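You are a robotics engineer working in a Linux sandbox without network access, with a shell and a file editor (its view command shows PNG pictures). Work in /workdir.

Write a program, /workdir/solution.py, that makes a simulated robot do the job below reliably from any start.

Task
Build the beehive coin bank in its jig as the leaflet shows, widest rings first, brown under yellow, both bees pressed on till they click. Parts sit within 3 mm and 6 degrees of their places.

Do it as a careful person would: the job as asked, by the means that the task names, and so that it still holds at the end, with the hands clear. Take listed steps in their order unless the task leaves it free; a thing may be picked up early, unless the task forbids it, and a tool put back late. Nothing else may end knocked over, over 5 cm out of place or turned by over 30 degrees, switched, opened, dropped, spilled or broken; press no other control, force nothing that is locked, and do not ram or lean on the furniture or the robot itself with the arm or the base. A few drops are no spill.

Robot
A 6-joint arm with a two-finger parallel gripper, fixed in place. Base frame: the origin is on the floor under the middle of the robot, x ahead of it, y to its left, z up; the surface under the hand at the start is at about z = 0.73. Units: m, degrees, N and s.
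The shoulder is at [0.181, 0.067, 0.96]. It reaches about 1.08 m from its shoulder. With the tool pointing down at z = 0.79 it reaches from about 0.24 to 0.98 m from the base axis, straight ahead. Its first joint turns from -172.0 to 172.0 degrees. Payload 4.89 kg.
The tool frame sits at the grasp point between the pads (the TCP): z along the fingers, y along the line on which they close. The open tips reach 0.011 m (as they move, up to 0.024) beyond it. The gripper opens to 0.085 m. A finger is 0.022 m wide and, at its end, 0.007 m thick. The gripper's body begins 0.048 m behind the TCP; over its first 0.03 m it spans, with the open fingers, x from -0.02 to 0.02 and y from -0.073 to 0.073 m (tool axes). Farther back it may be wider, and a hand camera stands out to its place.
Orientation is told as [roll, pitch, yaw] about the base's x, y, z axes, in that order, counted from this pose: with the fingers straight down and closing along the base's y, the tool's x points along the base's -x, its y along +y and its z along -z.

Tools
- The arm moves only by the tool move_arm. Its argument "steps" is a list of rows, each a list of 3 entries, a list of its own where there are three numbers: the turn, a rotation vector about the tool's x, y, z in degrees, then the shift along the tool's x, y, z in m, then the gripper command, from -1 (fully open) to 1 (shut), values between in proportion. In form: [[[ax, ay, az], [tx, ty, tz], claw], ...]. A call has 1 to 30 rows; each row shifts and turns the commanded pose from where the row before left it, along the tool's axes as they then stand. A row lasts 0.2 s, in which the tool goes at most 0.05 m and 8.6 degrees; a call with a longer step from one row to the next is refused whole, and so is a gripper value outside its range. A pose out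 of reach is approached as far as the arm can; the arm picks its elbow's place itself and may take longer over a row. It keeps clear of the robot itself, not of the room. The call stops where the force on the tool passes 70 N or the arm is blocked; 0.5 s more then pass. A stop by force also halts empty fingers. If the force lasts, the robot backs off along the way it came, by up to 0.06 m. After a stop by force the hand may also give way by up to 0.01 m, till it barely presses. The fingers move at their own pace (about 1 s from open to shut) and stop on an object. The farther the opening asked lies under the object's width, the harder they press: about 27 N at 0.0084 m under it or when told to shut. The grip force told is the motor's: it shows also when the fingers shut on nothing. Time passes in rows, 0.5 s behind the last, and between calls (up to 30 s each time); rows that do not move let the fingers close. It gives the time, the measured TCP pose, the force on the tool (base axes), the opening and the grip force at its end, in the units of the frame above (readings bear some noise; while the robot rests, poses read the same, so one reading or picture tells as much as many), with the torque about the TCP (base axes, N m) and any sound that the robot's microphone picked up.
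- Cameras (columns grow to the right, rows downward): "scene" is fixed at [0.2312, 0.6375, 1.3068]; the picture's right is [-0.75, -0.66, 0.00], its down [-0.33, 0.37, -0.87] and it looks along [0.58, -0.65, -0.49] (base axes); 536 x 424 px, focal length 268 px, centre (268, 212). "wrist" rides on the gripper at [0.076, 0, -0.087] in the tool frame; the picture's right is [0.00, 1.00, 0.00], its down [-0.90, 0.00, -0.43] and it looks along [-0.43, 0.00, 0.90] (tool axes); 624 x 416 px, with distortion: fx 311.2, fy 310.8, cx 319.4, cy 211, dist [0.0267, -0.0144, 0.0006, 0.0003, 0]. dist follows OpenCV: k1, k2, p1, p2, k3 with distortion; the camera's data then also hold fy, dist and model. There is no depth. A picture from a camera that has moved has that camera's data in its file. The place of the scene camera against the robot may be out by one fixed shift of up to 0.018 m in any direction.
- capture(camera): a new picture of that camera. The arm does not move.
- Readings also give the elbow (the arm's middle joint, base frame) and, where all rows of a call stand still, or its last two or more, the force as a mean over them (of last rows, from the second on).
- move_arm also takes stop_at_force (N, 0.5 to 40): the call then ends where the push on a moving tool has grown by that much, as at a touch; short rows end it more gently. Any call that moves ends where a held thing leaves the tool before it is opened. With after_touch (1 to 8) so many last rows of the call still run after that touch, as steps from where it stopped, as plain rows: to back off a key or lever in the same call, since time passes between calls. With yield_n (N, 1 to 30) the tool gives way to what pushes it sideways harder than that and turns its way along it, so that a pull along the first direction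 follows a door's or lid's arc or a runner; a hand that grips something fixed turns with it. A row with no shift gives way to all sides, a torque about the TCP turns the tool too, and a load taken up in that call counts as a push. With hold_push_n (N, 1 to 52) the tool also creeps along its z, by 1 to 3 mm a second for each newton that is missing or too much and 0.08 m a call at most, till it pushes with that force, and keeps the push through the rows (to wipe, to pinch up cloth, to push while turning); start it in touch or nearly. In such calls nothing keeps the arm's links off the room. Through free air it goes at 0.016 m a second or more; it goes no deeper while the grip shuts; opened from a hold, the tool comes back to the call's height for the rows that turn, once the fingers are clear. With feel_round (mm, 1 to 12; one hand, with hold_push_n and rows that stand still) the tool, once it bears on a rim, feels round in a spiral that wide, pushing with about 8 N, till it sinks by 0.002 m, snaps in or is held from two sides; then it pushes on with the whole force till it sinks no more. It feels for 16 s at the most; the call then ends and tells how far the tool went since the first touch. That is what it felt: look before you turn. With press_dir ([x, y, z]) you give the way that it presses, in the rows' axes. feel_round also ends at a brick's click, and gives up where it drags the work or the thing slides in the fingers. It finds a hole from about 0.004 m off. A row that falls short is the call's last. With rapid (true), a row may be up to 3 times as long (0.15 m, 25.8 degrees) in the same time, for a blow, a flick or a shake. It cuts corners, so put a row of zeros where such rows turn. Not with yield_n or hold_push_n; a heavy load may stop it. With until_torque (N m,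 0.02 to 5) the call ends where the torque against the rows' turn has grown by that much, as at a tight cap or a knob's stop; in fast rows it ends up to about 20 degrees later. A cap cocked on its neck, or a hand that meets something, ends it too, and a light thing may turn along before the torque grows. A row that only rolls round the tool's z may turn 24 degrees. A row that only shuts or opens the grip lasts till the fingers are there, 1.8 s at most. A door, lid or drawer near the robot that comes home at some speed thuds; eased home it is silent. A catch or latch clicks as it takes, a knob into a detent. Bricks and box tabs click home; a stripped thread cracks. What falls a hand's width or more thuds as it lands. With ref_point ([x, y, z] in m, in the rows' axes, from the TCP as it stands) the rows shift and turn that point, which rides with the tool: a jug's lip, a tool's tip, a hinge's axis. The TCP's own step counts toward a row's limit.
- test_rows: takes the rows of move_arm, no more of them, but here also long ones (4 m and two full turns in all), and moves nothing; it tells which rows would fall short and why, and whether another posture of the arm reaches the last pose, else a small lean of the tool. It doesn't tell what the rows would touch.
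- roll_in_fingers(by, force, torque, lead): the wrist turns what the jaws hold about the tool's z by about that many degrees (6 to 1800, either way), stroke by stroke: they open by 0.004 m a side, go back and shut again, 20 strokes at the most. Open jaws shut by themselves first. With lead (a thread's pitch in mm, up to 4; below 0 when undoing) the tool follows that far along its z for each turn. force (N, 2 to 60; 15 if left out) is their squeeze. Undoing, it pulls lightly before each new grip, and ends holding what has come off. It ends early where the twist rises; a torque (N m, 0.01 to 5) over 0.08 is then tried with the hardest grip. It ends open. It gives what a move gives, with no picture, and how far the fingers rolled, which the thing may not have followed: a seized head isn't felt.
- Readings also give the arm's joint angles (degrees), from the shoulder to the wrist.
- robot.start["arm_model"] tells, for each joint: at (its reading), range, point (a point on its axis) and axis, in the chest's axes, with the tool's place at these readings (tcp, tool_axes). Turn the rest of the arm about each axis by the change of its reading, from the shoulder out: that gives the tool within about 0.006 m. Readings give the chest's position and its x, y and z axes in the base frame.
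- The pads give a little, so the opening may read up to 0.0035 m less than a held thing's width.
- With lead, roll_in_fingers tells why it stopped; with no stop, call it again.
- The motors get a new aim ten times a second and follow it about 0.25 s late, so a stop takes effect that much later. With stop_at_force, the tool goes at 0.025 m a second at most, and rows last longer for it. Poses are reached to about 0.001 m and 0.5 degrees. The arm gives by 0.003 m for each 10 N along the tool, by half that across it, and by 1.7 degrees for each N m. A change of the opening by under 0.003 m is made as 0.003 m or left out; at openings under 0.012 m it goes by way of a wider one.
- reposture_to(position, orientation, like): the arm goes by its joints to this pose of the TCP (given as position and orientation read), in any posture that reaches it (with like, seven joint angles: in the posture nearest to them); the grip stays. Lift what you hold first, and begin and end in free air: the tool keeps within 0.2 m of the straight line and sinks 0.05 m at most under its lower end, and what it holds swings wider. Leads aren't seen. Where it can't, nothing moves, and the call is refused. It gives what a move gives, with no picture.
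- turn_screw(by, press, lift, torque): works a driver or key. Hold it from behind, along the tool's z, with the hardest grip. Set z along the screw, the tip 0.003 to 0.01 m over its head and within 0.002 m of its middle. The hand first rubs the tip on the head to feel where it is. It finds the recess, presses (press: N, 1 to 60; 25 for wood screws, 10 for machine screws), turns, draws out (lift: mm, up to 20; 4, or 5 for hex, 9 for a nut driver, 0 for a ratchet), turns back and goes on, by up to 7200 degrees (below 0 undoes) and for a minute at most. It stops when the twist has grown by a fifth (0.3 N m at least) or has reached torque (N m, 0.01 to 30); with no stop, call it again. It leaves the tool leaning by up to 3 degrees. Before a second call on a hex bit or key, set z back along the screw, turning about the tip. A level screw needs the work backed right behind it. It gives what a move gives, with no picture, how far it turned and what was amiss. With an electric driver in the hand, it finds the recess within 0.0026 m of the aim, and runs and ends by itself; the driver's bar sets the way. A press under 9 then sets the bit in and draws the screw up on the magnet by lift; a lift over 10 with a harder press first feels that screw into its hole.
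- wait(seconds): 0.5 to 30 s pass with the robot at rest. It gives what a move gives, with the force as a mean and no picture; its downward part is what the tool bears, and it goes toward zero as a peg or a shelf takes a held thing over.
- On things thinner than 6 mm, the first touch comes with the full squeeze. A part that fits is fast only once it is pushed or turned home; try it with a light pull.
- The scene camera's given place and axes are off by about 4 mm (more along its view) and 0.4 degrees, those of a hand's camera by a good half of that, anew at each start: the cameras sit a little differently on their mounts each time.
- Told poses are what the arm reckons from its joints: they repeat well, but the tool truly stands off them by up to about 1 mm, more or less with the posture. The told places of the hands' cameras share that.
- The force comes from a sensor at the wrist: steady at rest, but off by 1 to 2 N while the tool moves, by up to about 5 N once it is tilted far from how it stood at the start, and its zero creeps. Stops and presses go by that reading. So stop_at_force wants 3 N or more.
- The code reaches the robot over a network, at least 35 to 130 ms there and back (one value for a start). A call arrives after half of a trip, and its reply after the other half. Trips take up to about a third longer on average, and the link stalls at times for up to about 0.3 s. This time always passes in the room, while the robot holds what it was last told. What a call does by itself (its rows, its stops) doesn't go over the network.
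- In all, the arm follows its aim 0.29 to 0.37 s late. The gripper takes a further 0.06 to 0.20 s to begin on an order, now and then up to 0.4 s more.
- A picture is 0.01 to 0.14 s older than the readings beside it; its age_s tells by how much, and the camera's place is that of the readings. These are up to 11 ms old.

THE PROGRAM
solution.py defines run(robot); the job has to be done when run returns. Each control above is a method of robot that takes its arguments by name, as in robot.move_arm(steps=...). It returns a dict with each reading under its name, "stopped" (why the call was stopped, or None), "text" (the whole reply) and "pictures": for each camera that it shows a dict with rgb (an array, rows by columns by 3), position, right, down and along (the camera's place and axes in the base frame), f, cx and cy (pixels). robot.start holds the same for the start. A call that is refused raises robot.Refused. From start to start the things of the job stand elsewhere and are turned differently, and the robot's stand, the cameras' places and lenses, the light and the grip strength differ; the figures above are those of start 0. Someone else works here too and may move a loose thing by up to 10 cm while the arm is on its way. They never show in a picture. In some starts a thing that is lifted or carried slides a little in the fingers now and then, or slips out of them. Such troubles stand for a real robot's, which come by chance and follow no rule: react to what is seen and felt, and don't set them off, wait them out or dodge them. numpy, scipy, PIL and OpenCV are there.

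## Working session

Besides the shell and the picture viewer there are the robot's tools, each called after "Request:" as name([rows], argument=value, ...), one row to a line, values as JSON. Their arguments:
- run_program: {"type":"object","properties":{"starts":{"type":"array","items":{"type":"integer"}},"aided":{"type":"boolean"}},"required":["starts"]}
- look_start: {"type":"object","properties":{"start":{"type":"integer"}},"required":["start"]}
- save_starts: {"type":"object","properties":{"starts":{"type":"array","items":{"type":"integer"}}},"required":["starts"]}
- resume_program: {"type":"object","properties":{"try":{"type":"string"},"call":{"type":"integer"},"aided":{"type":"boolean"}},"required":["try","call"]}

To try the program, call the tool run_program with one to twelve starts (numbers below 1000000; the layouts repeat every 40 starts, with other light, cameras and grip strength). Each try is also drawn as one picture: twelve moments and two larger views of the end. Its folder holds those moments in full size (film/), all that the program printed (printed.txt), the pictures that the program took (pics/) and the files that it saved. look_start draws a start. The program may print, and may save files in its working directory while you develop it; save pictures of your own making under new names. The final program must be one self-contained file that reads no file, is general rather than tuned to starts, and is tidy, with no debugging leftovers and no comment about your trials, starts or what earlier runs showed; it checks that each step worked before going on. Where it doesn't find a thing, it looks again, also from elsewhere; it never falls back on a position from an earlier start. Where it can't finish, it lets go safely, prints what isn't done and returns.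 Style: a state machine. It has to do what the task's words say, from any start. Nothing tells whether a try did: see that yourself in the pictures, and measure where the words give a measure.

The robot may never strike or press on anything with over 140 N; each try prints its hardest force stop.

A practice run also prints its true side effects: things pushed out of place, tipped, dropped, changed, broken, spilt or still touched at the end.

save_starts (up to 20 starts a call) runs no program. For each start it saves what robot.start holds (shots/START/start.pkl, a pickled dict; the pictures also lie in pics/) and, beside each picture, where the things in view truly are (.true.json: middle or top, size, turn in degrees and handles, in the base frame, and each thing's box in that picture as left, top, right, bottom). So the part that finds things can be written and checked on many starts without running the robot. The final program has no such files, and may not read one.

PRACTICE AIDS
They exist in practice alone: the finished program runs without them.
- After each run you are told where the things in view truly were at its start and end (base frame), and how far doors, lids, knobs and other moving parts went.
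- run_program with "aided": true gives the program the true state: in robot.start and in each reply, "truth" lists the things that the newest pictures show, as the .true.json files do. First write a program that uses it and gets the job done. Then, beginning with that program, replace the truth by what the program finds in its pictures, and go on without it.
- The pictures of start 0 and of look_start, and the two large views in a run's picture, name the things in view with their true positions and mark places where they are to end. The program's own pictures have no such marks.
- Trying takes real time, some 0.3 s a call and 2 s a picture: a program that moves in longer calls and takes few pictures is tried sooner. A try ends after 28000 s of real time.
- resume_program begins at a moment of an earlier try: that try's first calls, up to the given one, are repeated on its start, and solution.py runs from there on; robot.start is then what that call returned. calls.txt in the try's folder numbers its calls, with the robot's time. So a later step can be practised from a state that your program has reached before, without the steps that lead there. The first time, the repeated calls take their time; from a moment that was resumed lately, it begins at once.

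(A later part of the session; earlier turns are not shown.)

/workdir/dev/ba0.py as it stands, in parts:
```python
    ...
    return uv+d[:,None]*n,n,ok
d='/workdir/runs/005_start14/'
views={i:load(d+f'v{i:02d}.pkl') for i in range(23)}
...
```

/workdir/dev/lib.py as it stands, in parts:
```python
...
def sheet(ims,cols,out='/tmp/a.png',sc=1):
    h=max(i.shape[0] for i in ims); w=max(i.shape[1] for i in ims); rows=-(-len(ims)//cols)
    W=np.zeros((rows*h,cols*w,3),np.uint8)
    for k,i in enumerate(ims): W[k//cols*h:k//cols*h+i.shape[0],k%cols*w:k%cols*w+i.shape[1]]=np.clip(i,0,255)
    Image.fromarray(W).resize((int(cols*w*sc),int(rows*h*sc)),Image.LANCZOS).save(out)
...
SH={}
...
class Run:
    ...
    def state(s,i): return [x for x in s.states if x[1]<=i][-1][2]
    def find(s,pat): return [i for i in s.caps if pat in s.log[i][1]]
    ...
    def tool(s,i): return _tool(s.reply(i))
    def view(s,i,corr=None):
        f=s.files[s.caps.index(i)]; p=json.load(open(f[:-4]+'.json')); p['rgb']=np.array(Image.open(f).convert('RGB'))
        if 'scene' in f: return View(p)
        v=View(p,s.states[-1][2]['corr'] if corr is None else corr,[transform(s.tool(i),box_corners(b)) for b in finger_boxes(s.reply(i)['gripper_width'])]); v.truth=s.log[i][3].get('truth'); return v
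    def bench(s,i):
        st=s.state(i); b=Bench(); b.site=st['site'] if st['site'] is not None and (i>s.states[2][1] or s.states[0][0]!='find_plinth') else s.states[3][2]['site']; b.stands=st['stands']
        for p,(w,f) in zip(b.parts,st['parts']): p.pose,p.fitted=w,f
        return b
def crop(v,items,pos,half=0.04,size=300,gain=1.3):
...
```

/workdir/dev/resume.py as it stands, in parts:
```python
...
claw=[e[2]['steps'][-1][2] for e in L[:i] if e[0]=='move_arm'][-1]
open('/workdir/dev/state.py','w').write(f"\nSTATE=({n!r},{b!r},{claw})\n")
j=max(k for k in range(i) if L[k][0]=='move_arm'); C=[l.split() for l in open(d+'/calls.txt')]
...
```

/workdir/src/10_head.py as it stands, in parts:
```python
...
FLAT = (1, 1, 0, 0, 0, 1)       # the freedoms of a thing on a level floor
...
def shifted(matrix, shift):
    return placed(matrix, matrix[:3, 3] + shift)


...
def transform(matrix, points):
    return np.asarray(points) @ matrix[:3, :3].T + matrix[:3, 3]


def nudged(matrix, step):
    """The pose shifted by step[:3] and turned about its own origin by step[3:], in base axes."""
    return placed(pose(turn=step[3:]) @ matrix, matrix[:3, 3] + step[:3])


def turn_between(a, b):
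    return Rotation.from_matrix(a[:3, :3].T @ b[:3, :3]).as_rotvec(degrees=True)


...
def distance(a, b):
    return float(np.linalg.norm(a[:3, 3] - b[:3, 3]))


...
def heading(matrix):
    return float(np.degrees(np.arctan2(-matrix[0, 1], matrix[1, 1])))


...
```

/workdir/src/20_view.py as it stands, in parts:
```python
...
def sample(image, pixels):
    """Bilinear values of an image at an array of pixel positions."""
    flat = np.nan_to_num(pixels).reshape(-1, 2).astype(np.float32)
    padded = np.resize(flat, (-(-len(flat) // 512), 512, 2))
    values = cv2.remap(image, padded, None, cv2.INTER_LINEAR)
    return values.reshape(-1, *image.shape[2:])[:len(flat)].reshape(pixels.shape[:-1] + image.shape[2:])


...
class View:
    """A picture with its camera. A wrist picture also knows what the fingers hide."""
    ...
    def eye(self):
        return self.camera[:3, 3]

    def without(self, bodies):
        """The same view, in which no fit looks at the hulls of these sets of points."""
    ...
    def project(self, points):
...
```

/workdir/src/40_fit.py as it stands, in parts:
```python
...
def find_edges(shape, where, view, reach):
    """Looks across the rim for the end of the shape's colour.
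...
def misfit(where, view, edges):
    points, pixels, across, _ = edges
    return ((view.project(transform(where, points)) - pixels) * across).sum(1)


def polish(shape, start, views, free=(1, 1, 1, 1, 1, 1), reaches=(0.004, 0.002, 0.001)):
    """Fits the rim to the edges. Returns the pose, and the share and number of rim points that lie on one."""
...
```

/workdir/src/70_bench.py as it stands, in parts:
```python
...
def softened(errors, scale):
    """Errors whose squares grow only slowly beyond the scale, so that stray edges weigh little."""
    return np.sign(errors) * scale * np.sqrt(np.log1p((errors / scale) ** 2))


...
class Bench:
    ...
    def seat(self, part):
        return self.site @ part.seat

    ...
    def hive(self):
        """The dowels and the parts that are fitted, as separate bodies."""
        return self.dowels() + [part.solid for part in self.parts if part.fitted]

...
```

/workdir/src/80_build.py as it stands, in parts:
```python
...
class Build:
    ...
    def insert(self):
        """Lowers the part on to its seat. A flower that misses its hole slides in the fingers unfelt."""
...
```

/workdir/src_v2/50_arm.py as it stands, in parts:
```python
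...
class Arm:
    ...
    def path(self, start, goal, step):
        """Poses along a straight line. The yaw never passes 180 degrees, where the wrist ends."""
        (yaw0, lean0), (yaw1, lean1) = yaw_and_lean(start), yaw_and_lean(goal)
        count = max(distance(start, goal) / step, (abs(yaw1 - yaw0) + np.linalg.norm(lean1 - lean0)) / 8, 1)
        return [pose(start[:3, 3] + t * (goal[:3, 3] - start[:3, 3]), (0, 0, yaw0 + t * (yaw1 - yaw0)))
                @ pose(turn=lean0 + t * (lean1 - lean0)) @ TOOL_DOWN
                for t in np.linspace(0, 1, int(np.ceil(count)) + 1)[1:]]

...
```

Request:
run_program(starts=[34,38,39,42,44,47,48,51], aided=true)

```text
start 34: the program ran to its end; ended at 440 s after 242 calls; force stops 0; side effects: none; picture: runs/025_start34/film.png
truly, at the start (base frame, m): widest brown ring middle [0.885, -0.233, 0.756], turned -90.0 degrees; widest yellow ring middle [0.885, 0.333, 0.756], turned -90.0 degrees; wide brown ring middle [0.948, 0.222, 0.756], turned -90.0 degrees; wide yellow ring middle [0.948, -0.122, 0.756], turned -90.0 degrees; narrow brown ring middle [0.8, -0.122, 0.756], turned -90.0 degrees; narrow yellow ring middle [0.8, 0.222, 0.756], turned -90.0 degrees; narrowest brown ring middle [0.74, 0.333, 0.756], turned -90.0 degrees; narrowest yellow ring middle [0.74, -0.233, 0.756], turned -90.0 degrees; slotted hive roof middle [0.722, 0.05, 0.756], turned -90.0 degrees; pink card flower middle [0.955, 0.005, 0.776], turned -90.0 degrees; blue card flower middle [0.955, 0.095, 0.776], turned -90.0 degrees; bee cap middle [0.722, 0.132, 0.763], turned -90.0 degrees; bee cap middle [0.722, -0.032, 0.763], turned -90.0 degrees
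truly, at the end (base frame, m): widest brown ring middle [0.84, 0.05, 0.774], turned -90.0 degrees; widest yellow ring middle [0.84, 0.051, 0.786], turned -90.0 degrees; wide brown ring middle [0.84, 0.05, 0.798], turned -90.0 degrees; wide yellow ring middle [0.84, 0.051, 0.81], turned -90.0 degrees; narrow brown ring middle [0.84, 0.051, 0.822], turned -90.0 degrees; narrow yellow ring middle [0.84, 0.051, 0.834], turned -90.0 degrees; narrowest brown ring middle [0.84, 0.051, 0.846], turned -88.0 degrees; narrowest yellow ring middle [0.84, 0.051, 0.858], turned -90.0 degrees; slotted hive roof middle [0.84, 0.051, 0.87], turned -90.0 degrees; pink card flower middle [0.804, 0.119, 0.782], turned -90.0 degrees; blue card flower middle [0.805, -0.017, 0.782], turned -90.0 degrees; bee cap middle [0.84, 0.072, 0.891], turned -90.0 degrees; bee cap middle [0.84, 0.028, 0.891], turned -90.0 degrees; hive plinth middle [0.84, 0.05, 0.82], turned -90.0 degrees; beehive board middle [0.84, 0.05, 0.747], turned -90.0 degrees
last: ins fin None []

start 38: the program ran to its end; ended at 407 s after 240 calls; force stops 0; side effects: none; picture: runs/025_start38/film.png
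truly, at the start (base frame, m): widest brown ring middle [0.835, -0.233, 0.756], turned -90.0 degrees; widest yellow ring middle [0.835, 0.333, 0.756], turned -90.0 degrees; wide brown ring middle [0.898, 0.222, 0.756], turned -90.0 degrees; wide yellow ring middle [0.898, -0.122, 0.756], turned -90.0 degrees; narrow brown ring middle [0.75, -0.122, 0.756], turned -90.0 degrees; narrow yellow ring middle [0.75, 0.222, 0.756], turned -90.0 degrees; narrowest brown ring middle [0.69, 0.333, 0.756], turned -90.0 degrees; narrowest yellow ring middle [0.69, -0.233, 0.756], turned -90.0 degrees; slotted hive roof middle [0.672, 0.05, 0.756], turned -90.0 degrees; pink card flower middle [0.905, 0.005, 0.776], turned -90.0 degrees; blue card flower middle [0.905, 0.095, 0.776], turned -90.0 degrees; bee cap middle [0.672, 0.132, 0.763], turned -90.0 degrees; bee cap middle [0.672, -0.032, 0.763], turned -90.0 degrees; hive plinth middle [0.79, 0.05, 0.82], turned -90.0 degrees; beehive board middle [0.79, 0.05, 0.747], turned -90.0 degrees
truly, at the end (base frame, m): widest brown ring middle [0.79, 0.049, 0.774], turned -90.0 degrees; widest yellow ring middle [0.79, 0.05, 0.786], turned -90.0 degrees; wide brown ring middle [0.79, 0.05, 0.798], turned -90.0 degrees; wide yellow ring middle [0.789, 0.049, 0.81], turned -90.0 degrees; narrow brown ring middle [0.789, 0.049, 0.822], turned -90.0 degrees; narrow yellow ring middle [0.79, 0.049, 0.834], turned -90.0 degrees; narrowest brown ring middle [0.79, 0.05, 0.846], turned -89.0 degrees; narrowest yellow ring middle [0.79, 0.049, 0.858], turned -90.0 degrees; slotted hive roof middle [0.79, 0.05, 0.87], turned -90.0 degrees; pink card flower middle [0.753, 0.117, 0.782], turned -89.0 degrees; blue card flower middle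 [0.753, -0.018, 0.782], turned -90.0 degrees; bee cap middle [0.79, 0.072, 0.891], turned -90.0 degrees; bee cap middle [0.79, 0.028, 0.891], turned -90.0 degrees; hive plinth middle [0.79, 0.05, 0.82], turned -90.0 degrees; beehive board middle [0.79, 0.05, 0.747], turned -90.0 degrees
pink flower fin gra car ali ins rec ali ins ver nex
last: ins fin None []

start 39: the program ran to its end; ended at 507 s after 284 calls; force stops 0; side effects: none; picture: runs/025_start39/film.png
truly, at the start (base frame, m): widest brown ring middle [0.835, -0.233, 0.756], turned -90.0 degrees; widest yellow ring middle [0.835, 0.333, 0.756], turned -90.0 degrees; wide brown ring middle [0.898, 0.222, 0.756], turned -90.0 degrees; wide yellow ring middle [0.898, -0.122, 0.756], turned -90.0 degrees; narrow brown ring middle [0.75, -0.122, 0.756], turned -90.0 degrees; narrow yellow ring middle [0.75, 0.222, 0.756], turned -90.0 degrees; narrowest brown ring middle [0.69, 0.333, 0.756], turned -90.0 degrees; narrowest yellow ring middle [0.69, -0.233, 0.756], turned -90.0 degrees; slotted hive roof middle [0.672, 0.05, 0.756], turned -90.0 degrees; pink card flower middle [0.905, 0.005, 0.776], turned -90.0 degrees; blue card flower middle [0.905, 0.095, 0.776], turned -90.0 degrees; bee cap middle [0.672, 0.132, 0.763], turned -90.0 degrees; bee cap middle [0.672, -0.032, 0.763], turned -90.0 degrees; hive plinth middle [0.79, 0.05, 0.82], turned -90.0 degrees; beehive board middle [0.79, 0.05, 0.747], turned -90.0 degrees
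truly, at the end (base frame, m): widest brown ring middle [0.791, 0.049, 0.774], turned -90.0 degrees; widest yellow ring middle [0.791, 0.049, 0.786], turned -90.0 degrees; wide brown ring middle [0.791, 0.049, 0.798], turned -90.0 degrees; wide yellow ring middle [0.791, 0.05, 0.81], turned -90.0 degrees; narrow brown ring middle [0.791, 0.049, 0.822], turned -90.0 degrees; narrow yellow ring middle [0.791, 0.049, 0.834], turned -90.0 degrees; narrowest brown ring middle [0.79, 0.049, 0.846], turned -90.0 degrees; narrowest yellow ring middle [0.79, 0.049, 0.858], turned -90.0 degrees; slotted hive roof middle [0.791, 0.049, 0.87], turned -90.0 degrees; pink card flower middle [0.755, 0.118, 0.782], turned -90.0 degrees; blue card flower middle [0.754, -0.018, 0.782], turned -90.0 degrees; bee cap middle [0.79, 0.072, 0.891], turned -91.0 degrees; bee cap middle [0.79, 0.028, 0.891], turned -90.0 degrees; hive plinth middle [0.79, 0.05, 0.82], turned -90.0 degrees; beehive board middle [0.79, 0.05, 0.747], turned -90.0 degrees
wide yellow ring fin gra fin fin gra car ali ins ver nex
narrowest brown ring fin gra car rec sea fin gra car ali ins ver nex
roof fin gra car ali ins rec ali ins ver nex
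blue flower fin gra car ali ins rec ali ins rec ali ins rec ali ins ver nex
last: ins fin None []

start 42: the program ran to its end; ended at 441 s after 242 calls; force stops 0; side effects: none; picture: runs/025_start42/film.png
truly, at the start (base frame, m): widest brown ring middle [0.835, -0.333, 0.756], turned -90.0 degrees; widest yellow ring middle [0.835, 0.233, 0.756], turned -90.0 degrees; wide brown ring middle [0.898, 0.122, 0.756], turned -90.0 degrees; wide yellow ring middle [0.898, -0.222, 0.756], turned -90.0 degrees; narrow brown ring middle [0.75, -0.222, 0.756], turned -90.0 degrees; narrow yellow ring middle [0.75, 0.122, 0.756], turned -90.0 degrees; narrowest brown ring middle [0.69, 0.233, 0.756], turned -90.0 degrees; narrowest yellow ring middle [0.69, -0.333, 0.756], turned -90.0 degrees; slotted hive roof middle [0.672, -0.05, 0.756], turned -90.0 degrees; pink card flower middle [0.905, -0.095, 0.776], turned -90.0 degrees; blue card flower middle [0.905, -0.005, 0.776], turned -90.0 degrees; bee cap middle [0.672, 0.032, 0.763], turned -90.0 degrees; bee cap middle [0.672, -0.132, 0.763], turned -90.0 degrees; hive plinth middle [0.79, -0.05, 0.82], turned -90.0 degrees; beehive board middle [0.79, -0.05, 0.747], turned -90.0 degrees
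truly, at the end (base frame, m): widest brown ring middle [0.791, -0.051, 0.774], turned -90.0 degrees; widest yellow ring middle [0.791, -0.051, 0.786], turned -90.0 degrees; wide brown ring middle [0.791, -0.051, 0.798], turned -90.0 degrees; wide yellow ring middle [0.791, -0.05, 0.81], turned -90.0 degrees; narrow brown ring middle [0.791, -0.051, 0.822], turned -90.0 degrees; narrow yellow ring middle [0.791, -0.05, 0.834], turned -90.0 degrees; narrowest brown ring middle [0.791, -0.05, 0.846], turned -90.0 degrees; narrowest yellow ring middle [0.79, -0.051, 0.858], turned -90.0 degrees; slotted hive roof middle [0.791, -0.051, 0.87], turned -90.0 degrees; pink card flower middle [0.755, 0.018, 0.782], turned -91.0 degrees; blue card flower middle [0.754, -0.119, 0.782], turned -90.0 degrees; bee cap middle [0.791, -0.028, 0.891], turned -90.0 degrees; bee cap middle [0.791, -0.072, 0.891], turned -90.0 degrees; hive plinth middle [0.791, -0.05, 0.82], turned -90.0 degrees; beehive board middle [0.79, -0.05, 0.747], turned -90.0 degrees
last: ins fin None []

start 44: the program ran to its end; ended at 399 s after 234 calls; force stops 0; side effects: none; picture: runs/025_start44/film.png
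truly, at the start (base frame, m): widest brown ring middle [0.885, -0.233, 0.756], turned -90.0 degrees; widest yellow ring middle [0.885, 0.333, 0.756], turned -90.0 degrees; wide brown ring middle [0.948, 0.222, 0.756], turned -90.0 degrees; wide yellow ring middle [0.948, -0.122, 0.756], turned -90.0 degrees; narrow brown ring middle [0.8, -0.122, 0.756], turned -90.0 degrees; narrow yellow ring middle [0.8, 0.222, 0.756], turned -90.0 degrees; narrowest brown ring middle [0.74, 0.333, 0.756], turned -90.0 degrees; narrowest yellow ring middle [0.74, -0.233, 0.756], turned -90.0 degrees; slotted hive roof middle [0.722, 0.05, 0.756], turned -90.0 degrees; pink card flower middle [0.955, 0.005, 0.776], turned -90.0 degrees; blue card flower middle [0.955, 0.095, 0.776], turned -90.0 degrees; bee cap middle [0.722, 0.132, 0.763], turned -90.0 degrees; bee cap middle [0.722, -0.032, 0.763], turned -90.0 degrees; hive plinth middle [0.84, 0.05, 0.82], turned -90.0 degrees
truly, at the end (base frame, m): widest brown ring middle [0.84, 0.049, 0.774], turned -90.0 degrees; widest yellow ring middle [0.84, 0.049, 0.786], turned -90.0 degrees; wide brown ring middle [0.84, 0.049, 0.798], turned -90.0 degrees; wide yellow ring middle [0.84, 0.049, 0.81], turned -90.0 degrees; narrow brown ring middle [0.84, 0.049, 0.822], turned -90.0 degrees; narrow yellow ring middle [0.84, 0.049, 0.834], turned -90.0 degrees; narrowest brown ring middle [0.84, 0.049, 0.846], turned -90.0 degrees; narrowest yellow ring middle [0.84, 0.049, 0.858], turned -90.0 degrees; slotted hive roof middle [0.84, 0.05, 0.87], turned -90.0 degrees; pink card flower middle [0.803, 0.117, 0.782], turned -90.0 degrees; blue card flower middle [0.804, -0.019, 0.782], turned -90.0 degrees; bee cap middle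 [0.84, 0.072, 0.891], turned -90.0 degrees; bee cap middle [0.84, 0.028, 0.891], turned -90.0 degrees; hive plinth middle [0.84, 0.05, 0.82], turned -90.0 degrees; beehive board middle [0.84, 0.05, 0.747], turned -90.0 degrees
last: ins fin None []

start 47: the program ran to its end; ended at 395 s after 233 calls; force stops 0; side effects: none; picture: runs/025_start47/film.png
truly, at the start (base frame, m): widest brown ring middle [0.785, -0.333, 0.756], turned -90.0 degrees; widest yellow ring middle [0.785, 0.233, 0.756], turned -90.0 degrees; wide brown ring middle [0.848, 0.122, 0.756], turned -90.0 degrees; wide yellow ring middle [0.848, -0.222, 0.756], turned -90.0 degrees; narrow brown ring middle [0.7, -0.222, 0.756], turned -90.0 degrees; narrow yellow ring middle [0.7, 0.122, 0.756], turned -90.0 degrees; narrowest brown ring middle [0.64, 0.233, 0.756], turned -90.0 degrees; narrowest yellow ring middle [0.64, -0.333, 0.756], turned -90.0 degrees; slotted hive roof middle [0.622, -0.05, 0.756], turned -90.0 degrees; pink card flower middle [0.855, -0.095, 0.776], turned -90.0 degrees; blue card flower middle [0.855, -0.005, 0.776], turned -90.0 degrees; bee cap middle [0.622, 0.032, 0.763], turned -90.0 degrees; bee cap middle [0.622, -0.132, 0.763], turned -90.0 degrees; hive plinth middle [0.74, -0.05, 0.82], turned -90.0 degrees; beehive board middle [0.74, -0.05, 0.747], turned -90.0 degrees
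truly, at the end (base frame, m): widest brown ring middle [0.74, -0.051, 0.774], turned -90.0 degrees; widest yellow ring middle [0.74, -0.051, 0.786], turned -90.0 degrees; wide brown ring middle [0.74, -0.051, 0.798], turned -90.0 degrees; wide yellow ring middle [0.74, -0.051, 0.81], turned -90.0 degrees; narrow brown ring middle [0.74, -0.051, 0.822], turned -90.0 degrees; narrow yellow ring middle [0.74, -0.05, 0.834], turned -90.0 degrees; narrowest brown ring middle [0.74, -0.051, 0.846], turned -90.0 degrees; narrowest yellow ring middle [0.74, -0.051, 0.858], turned -90.0 degrees; slotted hive roof middle [0.74, -0.05, 0.87], turned -90.0 degrees; pink card flower middle [0.704, 0.018, 0.782], turned -90.0 degrees; blue card flower middle [0.704, -0.119, 0.782], turned -90.0 degrees; bee cap middle [0.74, -0.028, 0.891], turned -89.0 degrees; bee cap middle [0.74, -0.072, 0.891], turned -89.0 degrees; hive plinth middle [0.74, -0.05, 0.82], turned -90.0 degrees; beehive board middle [0.74, -0.05, 0.747], turned -90.0 degrees
last: ins fin None []

start 48: the program ran to its end; ended at 382 s after 232 calls; force stops 0; side effects: none; picture: runs/025_start48/film.png
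truly, at the start (base frame, m): widest brown ring middle [0.835, -0.233, 0.756], turned -90.0 degrees; widest yellow ring middle [0.835, 0.333, 0.756], turned -90.0 degrees; wide brown ring middle [0.898, 0.222, 0.756], turned -90.0 degrees; wide yellow ring middle [0.898, -0.122, 0.756], turned -90.0 degrees; narrow brown ring middle [0.75, -0.122, 0.756], turned -90.0 degrees; narrow yellow ring middle [0.75, 0.222, 0.756], turned -90.0 degrees; narrowest brown ring middle [0.69, 0.333, 0.756], turned -90.0 degrees; narrowest yellow ring middle [0.69, -0.233, 0.756], turned -90.0 degrees; slotted hive roof middle [0.672, 0.05, 0.756], turned -90.0 degrees; pink card flower middle [0.905, 0.005, 0.776], turned -90.0 degrees; blue card flower middle [0.905, 0.095, 0.776], turned -90.0 degrees; bee cap middle [0.672, 0.132, 0.763], turned -90.0 degrees; bee cap middle [0.672, -0.032, 0.763], turned -90.0 degrees
truly, at the end (base frame, m): widest brown ring middle [0.791, 0.051, 0.774], turned -90.0 degrees; widest yellow ring middle [0.791, 0.051, 0.786], turned -90.0 degrees; wide brown ring middle [0.79, 0.051, 0.798], turned -90.0 degrees; wide yellow ring middle [0.791, 0.05, 0.81], turned -90.0 degrees; narrow brown ring middle [0.79, 0.049, 0.822], turned -90.0 degrees; narrow yellow ring middle [0.791, 0.049, 0.834], turned -90.0 degrees; narrowest brown ring middle [0.791, 0.05, 0.846], turned -90.0 degrees; narrowest yellow ring middle [0.791, 0.049, 0.858], turned -90.0 degrees; slotted hive roof middle [0.79, 0.05, 0.87], turned -90.0 degrees; pink card flower middle [0.754, 0.117, 0.782], turned -91.0 degrees; blue card flower middle [0.755, -0.019, 0.782], turned -90.0 degrees; bee cap middle [0.79, 0.072, 0.891], turned -90.0 degrees; bee cap middle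 [0.79, 0.028, 0.891], turned -90.0 degrees; hive plinth middle [0.79, 0.05, 0.82], turned -90.0 degrees; beehive board middle [0.79, 0.05, 0.747], turned -90.0 degrees
last: ins fin None []

start 51: the program ran to its end; ended at 379 s after 233 calls; force stops 0; side effects: none; picture: runs/025_start51/film.png
truly, at the start (base frame, m): widest brown ring middle [0.785, -0.283, 0.756], turned -90.0 degrees; widest yellow ring middle [0.785, 0.283, 0.756], turned -90.0 degrees; wide brown ring middle [0.848, 0.172, 0.756], turned -90.0 degrees; wide yellow ring middle [0.848, -0.172, 0.756], turned -90.0 degrees; narrow brown ring middle [0.7, -0.172, 0.756], turned -90.0 degrees; narrow yellow ring middle [0.7, 0.172, 0.756], turned -90.0 degrees; narrowest brown ring middle [0.64, 0.283, 0.756], turned -90.0 degrees; narrowest yellow ring middle [0.64, -0.283, 0.756], turned -90.0 degrees; slotted hive roof middle [0.622, 0.0, 0.756], turned -90.0 degrees; pink card flower middle [0.855, -0.045, 0.776], turned -90.0 degrees; blue card flower middle [0.855, 0.045, 0.776], turned -90.0 degrees; bee cap middle [0.622, 0.082, 0.763], turned -90.0 degrees; bee cap middle [0.622, -0.082, 0.763], turned -90.0 degrees
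truly, at the end (base frame, m): widest brown ring middle [0.74, -0.001, 0.774], turned -90.0 degrees; widest yellow ring middle [0.741, -0.001, 0.786], turned -90.0 degrees; wide brown ring middle [0.74, -0.001, 0.798], turned -90.0 degrees; wide yellow ring middle [0.74, -0.001, 0.81], turned -90.0 degrees; narrow brown ring middle [0.74, -0.001, 0.822], turned -90.0 degrees; narrow yellow ring middle [0.741, 0.0, 0.834], turned -90.0 degrees; narrowest brown ring middle [0.741, 0.0, 0.846], turned -90.0 degrees; narrowest yellow ring middle [0.741, -0.001, 0.858], turned -90.0 degrees; slotted hive roof middle [0.74, 0.0, 0.87], turned -90.0 degrees; pink card flower middle [0.705, 0.068, 0.782], turned -90.0 degrees; blue card flower middle [0.705, -0.068, 0.782], turned -90.0 degrees; bee cap middle [0.74, -0.022, 0.891], turned -91.0 degrees; bee cap middle [0.74, 0.022, 0.891], turned -90.0 degrees; hive plinth middle [0.74, 0.0, 0.82], turned -90.0 degrees; beehive board middle [0.74, 0.0, 0.747], turned -90.0 degrees
last: ins fin None []
```

```bash
cd /workdir; cp -r src src_v3; grep -n "flower" runs/025_start38/trace.txt | cut -c1-150; echo; grep -n "roof\|flower" runs/025_start39/trace.txt | cut -c1-150; head -3 runs/025_start39/trace.txt; cat dev/calls.py
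```

```text
83: 194  343.2 cpu 0.6 find:pink flower                 w42.8 f0.0 err [-0.7 -0.6 -0.5] yaw -0.4 tilt 0.0/0 
84: 198  349.5 cpu 0.6 grasp:pink flower                w26.7 f0.8 held [ 0.3  0.  59.9]  
85: 200  355.1 cpu 0.0 carry:pink flower                w26.7 f1.0 held [ 0.3  0.  59.9]  
86: 201  355.1 cpu 0.3 align:pink flower                w26.7 f1.0 held [ 0.3  0.  60.1] err [-0.6 -1.4 -0.2] yaw -0.7 tilt 0.1/1 
87: 205  360.0 cpu 0.3 insert:pink flower               w26.5 f2.4 held [ 0.3  0.  59.9]  
88: 207  362.2 cpu 0.3 recover:pink flower              w26.7 f0.6 held [ 0.3  0.  57.7]  
89: 208  362.2 cpu 0.3 align:pink flower                w26.7 f0.6 held [ 0.3  0.  56.6] err [ 0.7 -0.7 -0.1] yaw -1.2 tilt 0.1/1 
90: 215  370.9 cpu 0.3 insert:pink flower               w36.4 f0.0  
91: 217  372.7 cpu 0.4 verify:pink flower               w36.4 f0.0  
92: 217  372.7 cpu 0.0 next_part:pink flower            w36.4 f0.0  
93: 220  377.4 cpu 0.7 find:blue flower                 w43.5 f0.1 err [-0.6 -0.7 -0.5] yaw -0.6 tilt 0.0/0 
94: 225  386.0 cpu 0.7 grasp:blue flower                w26.5 f1.5 held [-0.4  0.  59.2]  
95: 227  391.7 cpu 0.0 carry:blue flower                w26.5 f1.9 held [-0.4  0.  59.2]  
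96: 228  391.7 cpu 0.3 align:blue flower                w26.5 f1.9 held [-0.4 -0.  59.5] err [-0.1 -0.9 -0.7] yaw -0.2 tilt 0.2/1 
97: 235  400.0 cpu 0.3 insert:blue flower               w36.4 f0.0  
98: 237  401.8 cpu 0.3 verify:blue flower               w36.4 f0.0  
99: 237  401.8 cpu 0.0 next_part:blue flower            w36.4 f0.0  

70: 176  360.2 cpu 0.3 find:roof                        w75.9 f0.1 err [ 0.4  0.  -0.5] yaw -0.8 tilt 0.0/0 
71: 180  366.2 cpu 0.3 grasp:roof                       w58.5 f17.0 held [ 0.   0.  20.1]  
72: 181  369.2 cpu 0.0 carry:roof                       w58.5 f17.5 held [ 0.   0.  20.1]  
73: 182  369.2 cpu 0.1 align:roof                       w58.5 f17.5 held [ 0.4  0.8 19.7] err [-0.5 -0.6 -0.3] yaw -1.1 tilt 0.6/0 
74: 184  372.2 cpu 0.0 insert:roof                      w58.5 f17.6 held [ 0.4  0.8 19.7]  
75: 186  374.8 cpu 0.0 recover:roof                     w58.5 f17.4 held [ 0.4  0.8 19.7]  
76: 187  374.8 cpu 0.2 align:roof                       w58.5 f17.4 held [ 0.2  0.9 19.6] err [-0.2 -0.1 -0.1] yaw -0.9 tilt 0.2/1 
77: 192  382.7 cpu 0.0 insert:roof                      w69.6 f0.1  
78: 194  383.9 cpu 0.1 verify:roof                      w69.6 f0.1  
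79: 194  383.9 cpu 0.0 next_part:roof                   w69.6 f0.1  
94: 228  435.1 cpu 0.6 find:pink flower                 w42.9 f0.1 err [ 0.1  0.3 -0.5] yaw -0.8 tilt 0.0/0 
95: 232  441.5 cpu 0.6 grasp:pink flower                w26.7 f0.7 held [-0.1  0.  59.9]  
96: 234  447.2 cpu 0.0 carry:pink flower                w26.7 f1.1 held [-0.1  0.  59.9]  
97: 235  447.2 cpu 0.3 align:pink flower                w26.7 f1.1 held [-0.1  0.  59.4] err [0.1 0.5 0.7] yaw -0.9 tilt 0.0/1 
98: 242  456.2 cpu 0.3 insert:pink flower               w36.3 f0.1  
99: 244  458.0 cpu 0.3 verify:pink flower               w36.3 f0.0  
100: 244  458.0 cpu 0.0 next_part:pink flower            w36.3 f0.0  
101: 247  462.6 cpu 0.6 find:blue flower                 w42.3 f0.0 err [ 0.2  0.  -0.5] yaw -0.8 tilt 0.0/0 
102: 251  469.1 cpu 0.6 grasp:blue flower                w26.4 f1.4 held [-0.4  0.  60.1]  
103: 253  474.8 cpu 0.0 carry:blue flower                w26.4 f1.0 held [-0.4  0.  60.1]  
104: 254  474.8 cpu 0.3 align:blue flower                w26.4 f1.0 held [-0.4  0.  60.6] err [ 0.2 -0.1 -0.9] yaw -0.1 tilt 0.3/1 
105: 257  478.1 cpu 0.3 insert:blue flower               w26.4 f0.9 held [-0.4  0.  57.5]  
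106: 259  480.2 cpu 0.3 recover:blue flower              w26.4 f1.0 held [-0.4  0.  57.2]  
107: 260  480.2 cpu 0.3 align:blue flower                w26.4 f1.0 held [-0.4  0.  57.2] err [-0.5 -0.1 -0.9] yaw -0.1 tilt 0.1/1 
108: 263  483.5 cpu 0.3 insert:blue flower               w26.4 f1.2 held [-0.5  0.  53.6]  
109: 265  485.4 cpu 0.3 recover:blue flower              w26.4 f1.0 held [-0.5  0.  53.5]  
110: 266  485.4 cpu 0.3 align:blue flower                w26.4 f1.0 held [-0.5  0.  54.5] err [-0.1 -0.4 -1.1] yaw -0.6 tilt 0.1/0 
111: 269  488.6 cpu 0.3 insert:blue flower               w26.4 f1.4 held [-0.5  0.  51.6]  
112: 271  490.7 cpu 0.3 recover:blue flower              w26.4 f1.4 held [-0.5  0.  51.4]  
113: 272  490.7 cpu 0.3 align:blue flower                w26.4 f1.4 held [-0.5  0.  52.1] err [ 0.9 -0.6  0.1] yaw -0.1 tilt 0.5/0 
114: 279  499.6 cpu 0.3 insert:blue flower               w37.2 f0.0  
115: 281  501.4 cpu 0.3 verify:blue flower               w37.2 f0.1  
116: 281  501.4 cpu 0.0 next_part:blue flower            w37.2 f0.1  
   1    0.0 cpu 0.8 find_plinth:                     w85.2 f0.0  
  12   23.1 cpu 1.8 calibrate:                       w0.0 f18.6 site [790.4  48.7 746.1] -0.81 mount [1.1 0.2 0.7] [-0.1 -5.3 10.4] 
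  16   32.2 cpu 0.7 feel_height:                     w0.0 f18.5 site [790.4  48.7 749.5] -0.79 mount [ 1.   1.7 -2.3] [-0.1 -5.2 10.3] 
import pickle,sys
L=pickle.load(open(sys.argv[1]+'/log.pkl','rb'))
for i in range(int(sys.argv[2]),min(int(sys.argv[3]),len(L))):
    n,tag,kw,r=L[i]
    if n=='capture': print(i,tag[:14],'look'); continue
    print(i,tag[:14],len(kw.get('steps',[])),{k[:4]:v for k,v in kw.items() if k not in('steps','press_dir')} or '',[round(x*1000) for x in r['position']],[round(x) for x in r['orientation']],'w',r['gripper_width'],r['finger_force'],'F',r['wrist_force'],(r['stopped'] or '')[:60],r.get('heard') or '')
```

```bash
cd /workdir && python3 dev/calls.py runs/025_start39 253 278; cat > /tmp/t5.py <<'E'
import sys; sys.path.insert(0,'/workdir/dev')
from lib import *
ims=[]
for d,pat in (('025_start39','blue'),('025_start38','pink')):
    R=Run('/workdir/runs/'+d)
    for i in R.caps:
        tag=R.log[i][1]
        if pat in tag and tag[:3] in('ali','ins'):
            v=R.view(i); st=R.state(i+1); b=R.bench(i+1); p=[p for p in b.parts if p.name.startswith(pat)][0]
            hole=transform(b.seat(p),[0,0,0.012])
            im=crop(v,[(b.plinth,b.site)],hole+[0,0,0.006],0.02,300,1.8)
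            cv2.putText(im,f'{d[-2:]} {i} {tag[:3]}',(4,16),0,0.5,(255,255,255)); ims.append(im)
sheet(ims,4)
E
python3 /tmp/t5.py
```

```text
253 align:blue flo look
254 insert:blue fl 2  [752, -18, 838] [0, 0, 89] w 0.0264 1.8 F [0.4, 0.3, 0.3]  
255 insert:blue fl 4 {'stop': 3} [752, -19, 826] [0, 0, 89] w 0.0264 0.9 F [0.2, 0.0, -0.2] stopped in row 4: the force on the tool changed by as much a 
256 insert:blue fl look
257 recover:blue f look
258 recover:blue f 3 {'stop': 10} [752, -19, 837] [0, 0, 89] w 0.0264 1.0 F [-0.4, 0.1, -0.3]  
259 align:blue flo look
260 insert:blue fl 2  [752, -19, 834] [0, 0, 89] w 0.0264 1.9 F [-0.1, 0.1, 0.1]  
261 insert:blue fl 4 {'stop': 3} [752, -19, 824] [0, 0, 88] w 0.0264 1.2 F [0.5, 0.4, -0.1] stopped in row 4: the force on the tool changed by as much a 
262 insert:blue fl look
263 recover:blue f look
264 recover:blue f 2 {'stop': 10} [752, -19, 833] [0, 0, 88] w 0.0264 1.0 F [0.5, 0.1, -0.4]  
265 align:blue flo look
266 insert:blue fl 2  [752, -19, 831] [0, 0, 88] w 0.0264 1.3 F [0.3, -0.1, -0.1]  
267 insert:blue fl 4 {'stop': 3} [752, -19, 821] [0, 0, 88] w 0.0264 1.4 F [0.1, 0.4, -0.1] stopped in row 4: the force on the tool changed by as much a 
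268 insert:blue fl look
269 recover:blue f look
270 recover:blue f 3 {'stop': 10} [752, -18, 831] [0, 0, 89] w 0.0264 1.4 F [-0.1, 0.1, -0.4]  
271 align:blue flo look
272 insert:blue fl 2  [754, -19, 829] [0, 0, 89] w 0.0264 1.6 F [-0.1, -0.2, 0.0]  
273 insert:blue fl 4 {'stop': 3} [755, -19, 814] [0, 0, 89] w 0.0264 1.2 F [-0.2, 0.1, 0.5]  
274 insert:blue fl look
275 insert:blue fl 3 {'stop': 3} [754, -19, 806] [0, 0, 89] w 0.0264 1.4 F [0.0, 0.1, 0.1] stopped in row 3: the force on the tool changed by as much a 
276 insert:blue fl 1  [754, -19, 806] [0, 0, 89] w 0.0372 0.1 F [0.0, 0.1, 0.0]  
277 insert:blue fl 3 {'stop': 8} [755, -19, 814] [0, 0, 89] w 0.0372 0.1 F [-0.1, -0.3, 0.0]  
```

View /tmp/a.png

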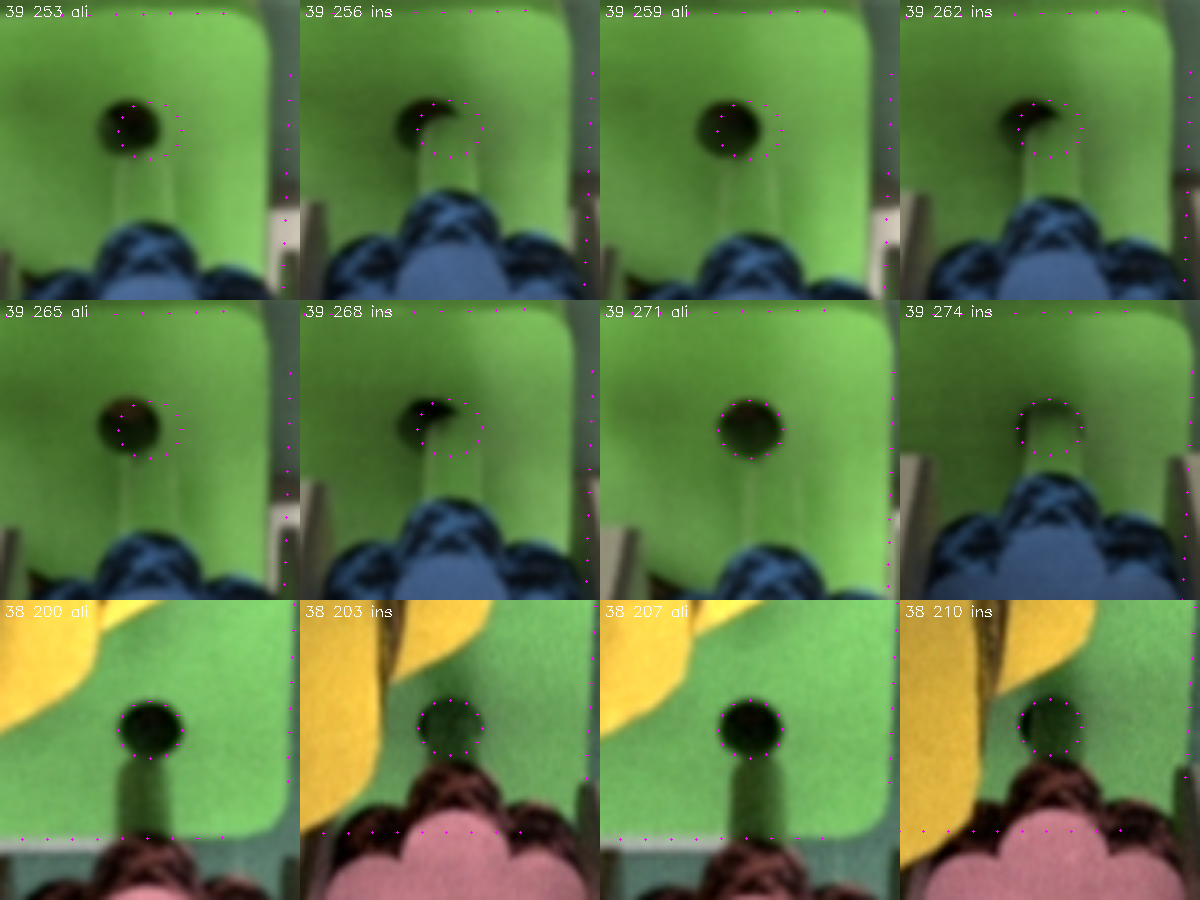

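```bash
cd /workdir && python3 dev/calls.py runs/025_start38 200 214; cat > /tmp/t6.py <<'E'
import sys; sys.path.insert(0,'/workdir/dev')
from lib import *
def blob(v,b,p,site):
    hole=transform(site@p.seat,[0,0,0.012]); g=np.mgrid[-7:7.1:.25,-7:7.1:.25].transpose(1,2,0)/1000
    P=hole+np.dstack([g,0*g[...,0]]); I=sample(v.image[...,1].copy(),v.project(P)); 
    k=(np.hypot(*np.mgrid[-17:18,-17:18])<=17).astype(np.float32); s=cv2.filter2D(np.log(I+5),-1,k/k.sum(),borderType=cv2.BORDER_REPLICATE)
    i=np.unravel_index(s.argmin(),s.shape); return g[i]*1000
for d in sorted(glob.glob('/workdir/runs/017*')+glob.glob('/workdir/runs/020*')+glob.glob('/workdir/runs/025*')):
    R=Run(d)
    for i in R.caps:
        tag=R.log[i][1]
        if 'flower' in tag and tag[:3]=='ali':
            v=R.view(i); b=R.bench(i); st=R.state(i); p=[p for p in b.parts if p.name==st['part']][0]
            hid=transform(R.tool(i)@st['held'],p.shape.solid); out=[blob(v,b,p,b.site)]
            for reaches in ((0.002,0.001),(0.004,0.002,0.001)):
                w,sh,h=polish(b.plinth,b.site,[v.without(b.hive()+[hid])],FLAT,reaches); out+=[blob(v,b,p,w),f'{sh:.2f} {h} {distance(w,b.site)*1000:.1f} {heading(w):.1f}']
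            nxt=[e[1][:3] for e in R.log[i:i+6]]
            print(d[-11:],i,tag[6:10],f'{heading(b.site):.1f}',*out,'MISS' if 'rec' in nxt else '')
E
python3 /tmp/t6.py
```

```text
200 align:pink flo look
201 insert:pink fl 2  [753, 117, 837] [0, 0, 90] w 0.0267 1.3 F [0.3, -0.2, -0.3]  
202 insert:pink fl 4 {'stop': 3} [752, 117, 821] [0, 0, 90] w 0.0267 2.0 F [-0.1, -0.3, -0.1]  
203 insert:pink fl look
204 insert:pink fl 2 {'stop': 3} [753, 118, 813] [0, 0, 90] w 0.0265 2.4 F [-0.1, -0.2, 1.4] stopped in row 2: the held thing left the tool; the commande 
205 recover:pink f look
206 recover:pink f 5 {'stop': 10} [753, 118, 836] [0, 0, 90] w 0.0267 0.6 F [-0.3, 0.1, -0.3]  
207 align:pink flo look
208 insert:pink fl 2  [753, 117, 833] [0, 0, 90] w 0.0267 1.4 F [0.3, 0.1, -0.4]  
209 insert:pink fl 4 {'stop': 3} [753, 117, 818] [0, 0, 90] w 0.0267 1.1 F [0.0, 0.1, 0.1]  
210 insert:pink fl look
211 insert:pink fl 2 {'stop': 3} [753, 117, 810] [0, 0, 90] w 0.0265 1.1 F [-0.2, -0.4, 1.2]  
212 insert:pink fl 1  [753, 117, 809] [0, 0, 89] w 0.0364 0.1 F [-0.3, 0.0, -0.3]  
213 insert:pink fl 3 {'stop': 8} [752, 117, 817] [0, 0, 89] w 0.0364 0.1 F [-0.1, 0.1, -0.7]  
017_start12 201 pink 0.1 [ 0.5  -0.75] [0. 0.] 1.00 37 1.0 0.0 [0. 0.] 1.00 37 1.0 0.0 
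017_start12 220 blue 0.0 [ 0.   -0.25] [0. 0.] 1.00 60 0.2 0.2 [0. 0.] 1.00 60 0.2 0.2 
017_start21 211 pink -0.0 [-0.25 -0.75] [0. 0.] 1.00 41 0.9 -0.1 [0. 0.] 1.00 41 0.9 -0.1 
017_start21 230 blue -0.1 [0.25 0.  ] [ 0.   -0.25] 0.93 65 0.3 -0.0 [0.25 2.75] 0.80 59 2.9 -0.1 
017_start22 201 pink 0.2 [ 0.25 -0.75] [0.   0.25] 0.91 20 0.9 0.2 [0.   0.25] 1.00 18 0.8 0.2 
017_start22 220 blue 0.2 [ 0.5 -1. ] [0.25 0.  ] 0.82 49 0.8 0.4 [0.25 0.  ] 0.82 49 0.8 0.4 
017_start23 204 pink 0.5 [ 0.5  -0.25] [0.   0.25] 1.00 18 0.6 0.5 [0.   0.25] 1.00 18 0.6 0.5 
017_start23 223 blue 0.5 [-0.75 -0.75] [0. 0.] 0.91 69 1.2 0.6 [0. 0.] 0.93 71 1.2 0.6 
020_start25 215 pink -0.6 [-1.  0.] [0. 0.] 1.00 39 1.1 -0.7 [0. 0.] 1.00 39 1.1 -0.7 
020_start25 234 blue -0.7 [1.75 0.  ] [ 0.   -0.25] 0.87 53 1.6 -0.7 [0. 3.] 0.70 45 3.2 -0.5 
020_start27 201 pink 0.0 [0.25 0.  ] [0.   0.25] 0.97 38 0.5 -0.4 [0.   0.25] 0.97 38 0.5 -0.4 
020_start27 220 blue -0.4 [ 0.75 -0.25] [ 0.   -0.25] 0.86 51 0.4 -0.1 [-0.25  3.  ] 0.78 50 3.2 -0.0 
020_start28 203 pink 0.4 [ 0.25 -0.5 ] [0. 0.] 0.94 17 0.6 0.4 [0. 0.] 1.00 17 0.6 0.4 
020_start28 223 blue 0.4 [-0.75 -0.75] [0. 0.] 0.97 73 1.0 0.5 [0. 0.] 0.97 74 1.0 0.5 
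020_start29 201 pink -0.1 [ 0.   -0.25] [0.   0.25] 1.00 38 0.6 -0.2 [0.   0.25] 1.00 38 0.6 -0.2 
020_start29 220 blue -0.2 [0.75 0.  ] [ 0.25 -0.25] 0.71 45 0.5 -0.1 [0.25 3.  ] 0.78 51 3.0 -0.1 
020_start30 216 pink 0.2 [ 0.  -0.5] [0.   0.25] 1.00 36 0.6 0.3 [0.   0.25] 1.00 36 0.6 0.3 
020_start30 236 blue 0.3 [-0.5  -0.25] [0. 0.] 0.84 64 0.6 0.3 [0. 0.] 0.84 64 0.6 0.3 
020_start31 200 pink -0.0 [ 0.25 -0.25] [0.  0.5] 0.69 20 0.8 -0.4 [0.  0.5] 0.89 17 0.9 -0.3 
020_start31 219 blue -0.0 [ 0.75 -0.5 ] [0.25 0.  ] 0.73 43 0.7 -0.1 [0.25 0.  ] 0.73 43 0.7 -0.1 
020_start32 211 pink 0.2 [ 0.75 -0.5 ] [0.   0.25] 0.86 18 1.0 -0.1 [0.   0.25] 0.89 16 1.1 -0.1 
020_start32 230 blue 0.2 [ 0.25 -0.5 ] [0. 0.] 0.82 50 0.7 0.2 [0. 0.] 0.82 50 0.7 0.2 
020_start33 204 pink -0.1 [ 0.   -0.25] [0.   0.25] 0.97 38 0.8 -0.4 [0.   0.25] 0.97 38 0.8 -0.4 
020_start33 223 blue -0.4 [1.   0.25] [ 0.   -0.25] 0.98 59 0.8 -0.2 [0.   3.25] 0.84 52 3.0 -0.2 
025_start34 210 pink 0.4 [0.25 0.  ] [0.   0.25] 0.91 32 0.3 0.3 [0.   0.25] 0.94 32 0.3 0.3 
025_start34 229 blue 0.3 [-0.25 -0.25] [ 0.25 -0.25] 0.83 53 0.6 0.4 [ 0.25 -0.25] 0.83 53 0.6 0.4 
025_start38 200 pink -0.4 [-0.75  0.  ] [0.   0.25] 1.00 39 0.7 -0.3 [0.   0.25] 1.00 39 0.7 -0.3 MISS
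025_start38 207 pink -0.3 [0. 0.] [0. 0.] 0.97 36 0.1 -0.4 [0. 0.] 0.97 36 0.1 -0.4 
025_start38 227 blue -0.4 [ 1.   -0.25] [0.25 0.  ] 0.73 45 0.8 -0.4 [0.25 0.  ] 0.73 46 0.8 -0.4 
025_start39 234 pink -0.8 [-0.75  0.25] [0.25 0.  ] 0.97 39 1.4 -1.3 [0.25 0.  ] 0.97 39 1.4 -1.3 
025_start39 253 blue -1.3 [ 3.  -0.5] [2.25 0.  ] 0.31 23 0.2 -0.8 [0.25 3.  ] 0.73 47 3.9 -0.9 MISS
025_start39 259 blue -1.3 [ 3.   -0.25] [0.25 0.  ] 0.41 25 2.3 -1.0 [0. 0.] 0.85 51 2.4 -0.9 MISS
025_start39 265 blue -1.3 [ 2.75 -0.5 ] [ 1.25 -0.5 ] 0.29 20 1.4 -1.2 [0.  0.5] 0.68 50 1.8 -0.4 MISS
025_start39 271 blue -1.3 [ 2.75 -0.5 ] [0. 0.] 0.72 42 2.3 -0.9 [0.  3.5] 0.67 43 3.9 -0.7 
025_start42 210 pink -0.1 [ 0.  -0.5] [0. 0.] 0.97 37 1.0 -0.5 [0. 0.] 0.97 37 1.0 -0.5 
025_start42 229 blue -0.5 [1.5  0.25] [ 0.   -0.25] 0.89 55 1.1 -0.2 [0. 3.] 0.71 46 2.8 -0.3 
025_start44 201 pink -0.2 [-0.5   0.25] [0.   0.25] 1.00 39 0.7 -0.3 [0.   0.25] 1.00 39 0.7 -0.3 
025_start44 221 blue -0.3 [ 0.5  -0.25] [ 0.   -0.25] 0.75 48 0.5 -0.2 [0. 3.] 0.68 42 3.2 -0.3 
025_start47 200 pink 0.7 [0.75 0.  ] [0. 0.] 0.88 21 0.8 0.7 [0. 0.] 0.88 21 0.8 0.7 
025_start47 220 blue 0.7 [-1.25 -0.25] [0.25 0.  ] 0.90 64 1.5 0.9 [0.25 0.  ] 0.90 64 1.5 0.9 
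025_start48 200 pink 0.4 [ 0.75 -0.75] [0. 0.] 0.88 23 1.0 0.0 [0.   0.25] 0.91 21 1.1 0.1 
025_start48 219 blue 0.0 [0. 0.] [0. 0.] 0.83 55 0.6 0.4 [0.   3.25] 0.73 53 3.1 0.5 
025_start51 201 pink -0.2 [-0.5  0. ] [0. 0.] 1.00 41 0.8 -0.4 [0. 0.] 1.00 41 0.8 -0.4 
025_start51 220 blue -0.4 [ 1.5  -0.25] [0. 0.] 0.87 66 1.0 -0.1 [0. 3.] 0.79 63 3.2 -0.0 
```

```bash
cd /workdir && cat > /tmp/t7.py <<'E'
import sys; sys.path.insert(0,'/workdir/dev')
from lib import *
def calib2(shape, site, correction, views, wt, ws, wv):
    scale = np.array([0.001, 0.001, 0.001, 1, 1, 1]); free = np.array([1, 1, 0, 0, 0, 1])
    views = [View(view.picture, correction, view.fingers) for view in views]
    edges = [find_edges(shape, site, view, 0.0015) for view in views]
    told = np.r_[correction[:3, 3], turn_between(np.eye(4), correction)] / scale; n=len(views)
    def residuals(values):
        mount, where = nudged(np.eye(4), values[:6] * scale), nudged(site, values[6:12] * scale * free)
        for k,view in enumerate(views): view.camera = shifted(view.told @ mount, values[12+3*k:15+3*k]*1e-3)
        errors = np.concatenate([misfit(where, view, e) for view, e in zip(views, edges)])
        return np.r_[softened(errors, 0.4), values[:3]*ws, values[3:6]*wt, 0.01 * values[6:12], values[12:]*wv]
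    fit = least_squares(residuals, np.r_[told, np.zeros(6+3*n)])
    return nudged(np.eye(4), fit.x[:6] * scale), nudged(site, fit.x[6:12] * scale * free), fit.x[12:]
res={}
for d in sorted(glob.glob('/workdir/runs/017*')+glob.glob('/workdir/runs/020*')+glob.glob('/workdir/runs/025*')):
    R=Run(d); ids=R.find('calibrate'); st=[s[2] for s in R.states if s[0]=='survey'][0]
    views=[R.view(i) for i in ids]; T=[t for v in views for t in v.truth if t['name']=='hive plinth'][0]['centre']
    sh=SH['hive plinth']
    res.setdefault('old',[]).append(np.r_[(st['site'][:2,3]-T[:2])*1000,heading(st['site']),st['corr'][:3,3]*1000,turn_between(np.eye(4),st['corr'])])
    for wt,ws,wv in ((1,.2,100),(4,.2,100),(10,.2,100),(1,.1,.6),(1,.1,1.5),(2,.1,1)):
        c,s,x=calib2(sh,st['site'],st['corr'],views,wt,ws,wv)
        res.setdefault((wt,ws,wv),[]).append(np.r_[(s[:2,3]-T[:2])*1000,heading(s),c[:3,3]*1000,turn_between(np.eye(4),c)])
for k,v in res.items(): v=np.array(v); print(k,'rms',np.sqrt((v**2).mean(0)),'max',abs(v).max(0)[:3])
E
time python3 /tmp/t7.py
```

```text
old rms [0.51 0.93 0.37 1.55 1.37 3.31 0.17 0.28 0.42] max [1.06 1.44 0.79]
(1, 0.2, 100) rms [0.51 0.95 0.38 1.51 1.36 3.35 0.17 0.3  0.42] max [1.06 1.49 0.78]
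(4, 0.2, 100) rms [0.5  0.87 0.18 1.53 1.37 3.36 0.16 0.22 0.23] max [1.07 1.73 0.36]
(10, 0.2, 100) rms [0.5  0.84 0.14 1.63 1.37 3.35 0.13 0.15 0.09] max [1.07 2.2  0.36]
(1, 0.1, 0.6) rms [0.51 0.86 0.13 1.43 1.69 3.31 0.23 0.19 0.12] max [1.09 1.91 0.27]
(1, 0.1, 1.5) rms [0.5  0.9  0.23 1.5  1.49 3.34 0.18 0.22 0.27] max [1.08 1.58 0.5 ]
(2, 0.1, 1) rms [0.51 0.85 0.13 1.55 1.54 3.33 0.18 0.16 0.1 ] max [1.09 1.97 0.32]
real	0m38.906s
user	1m7.396s
sys	0m3.019s
```

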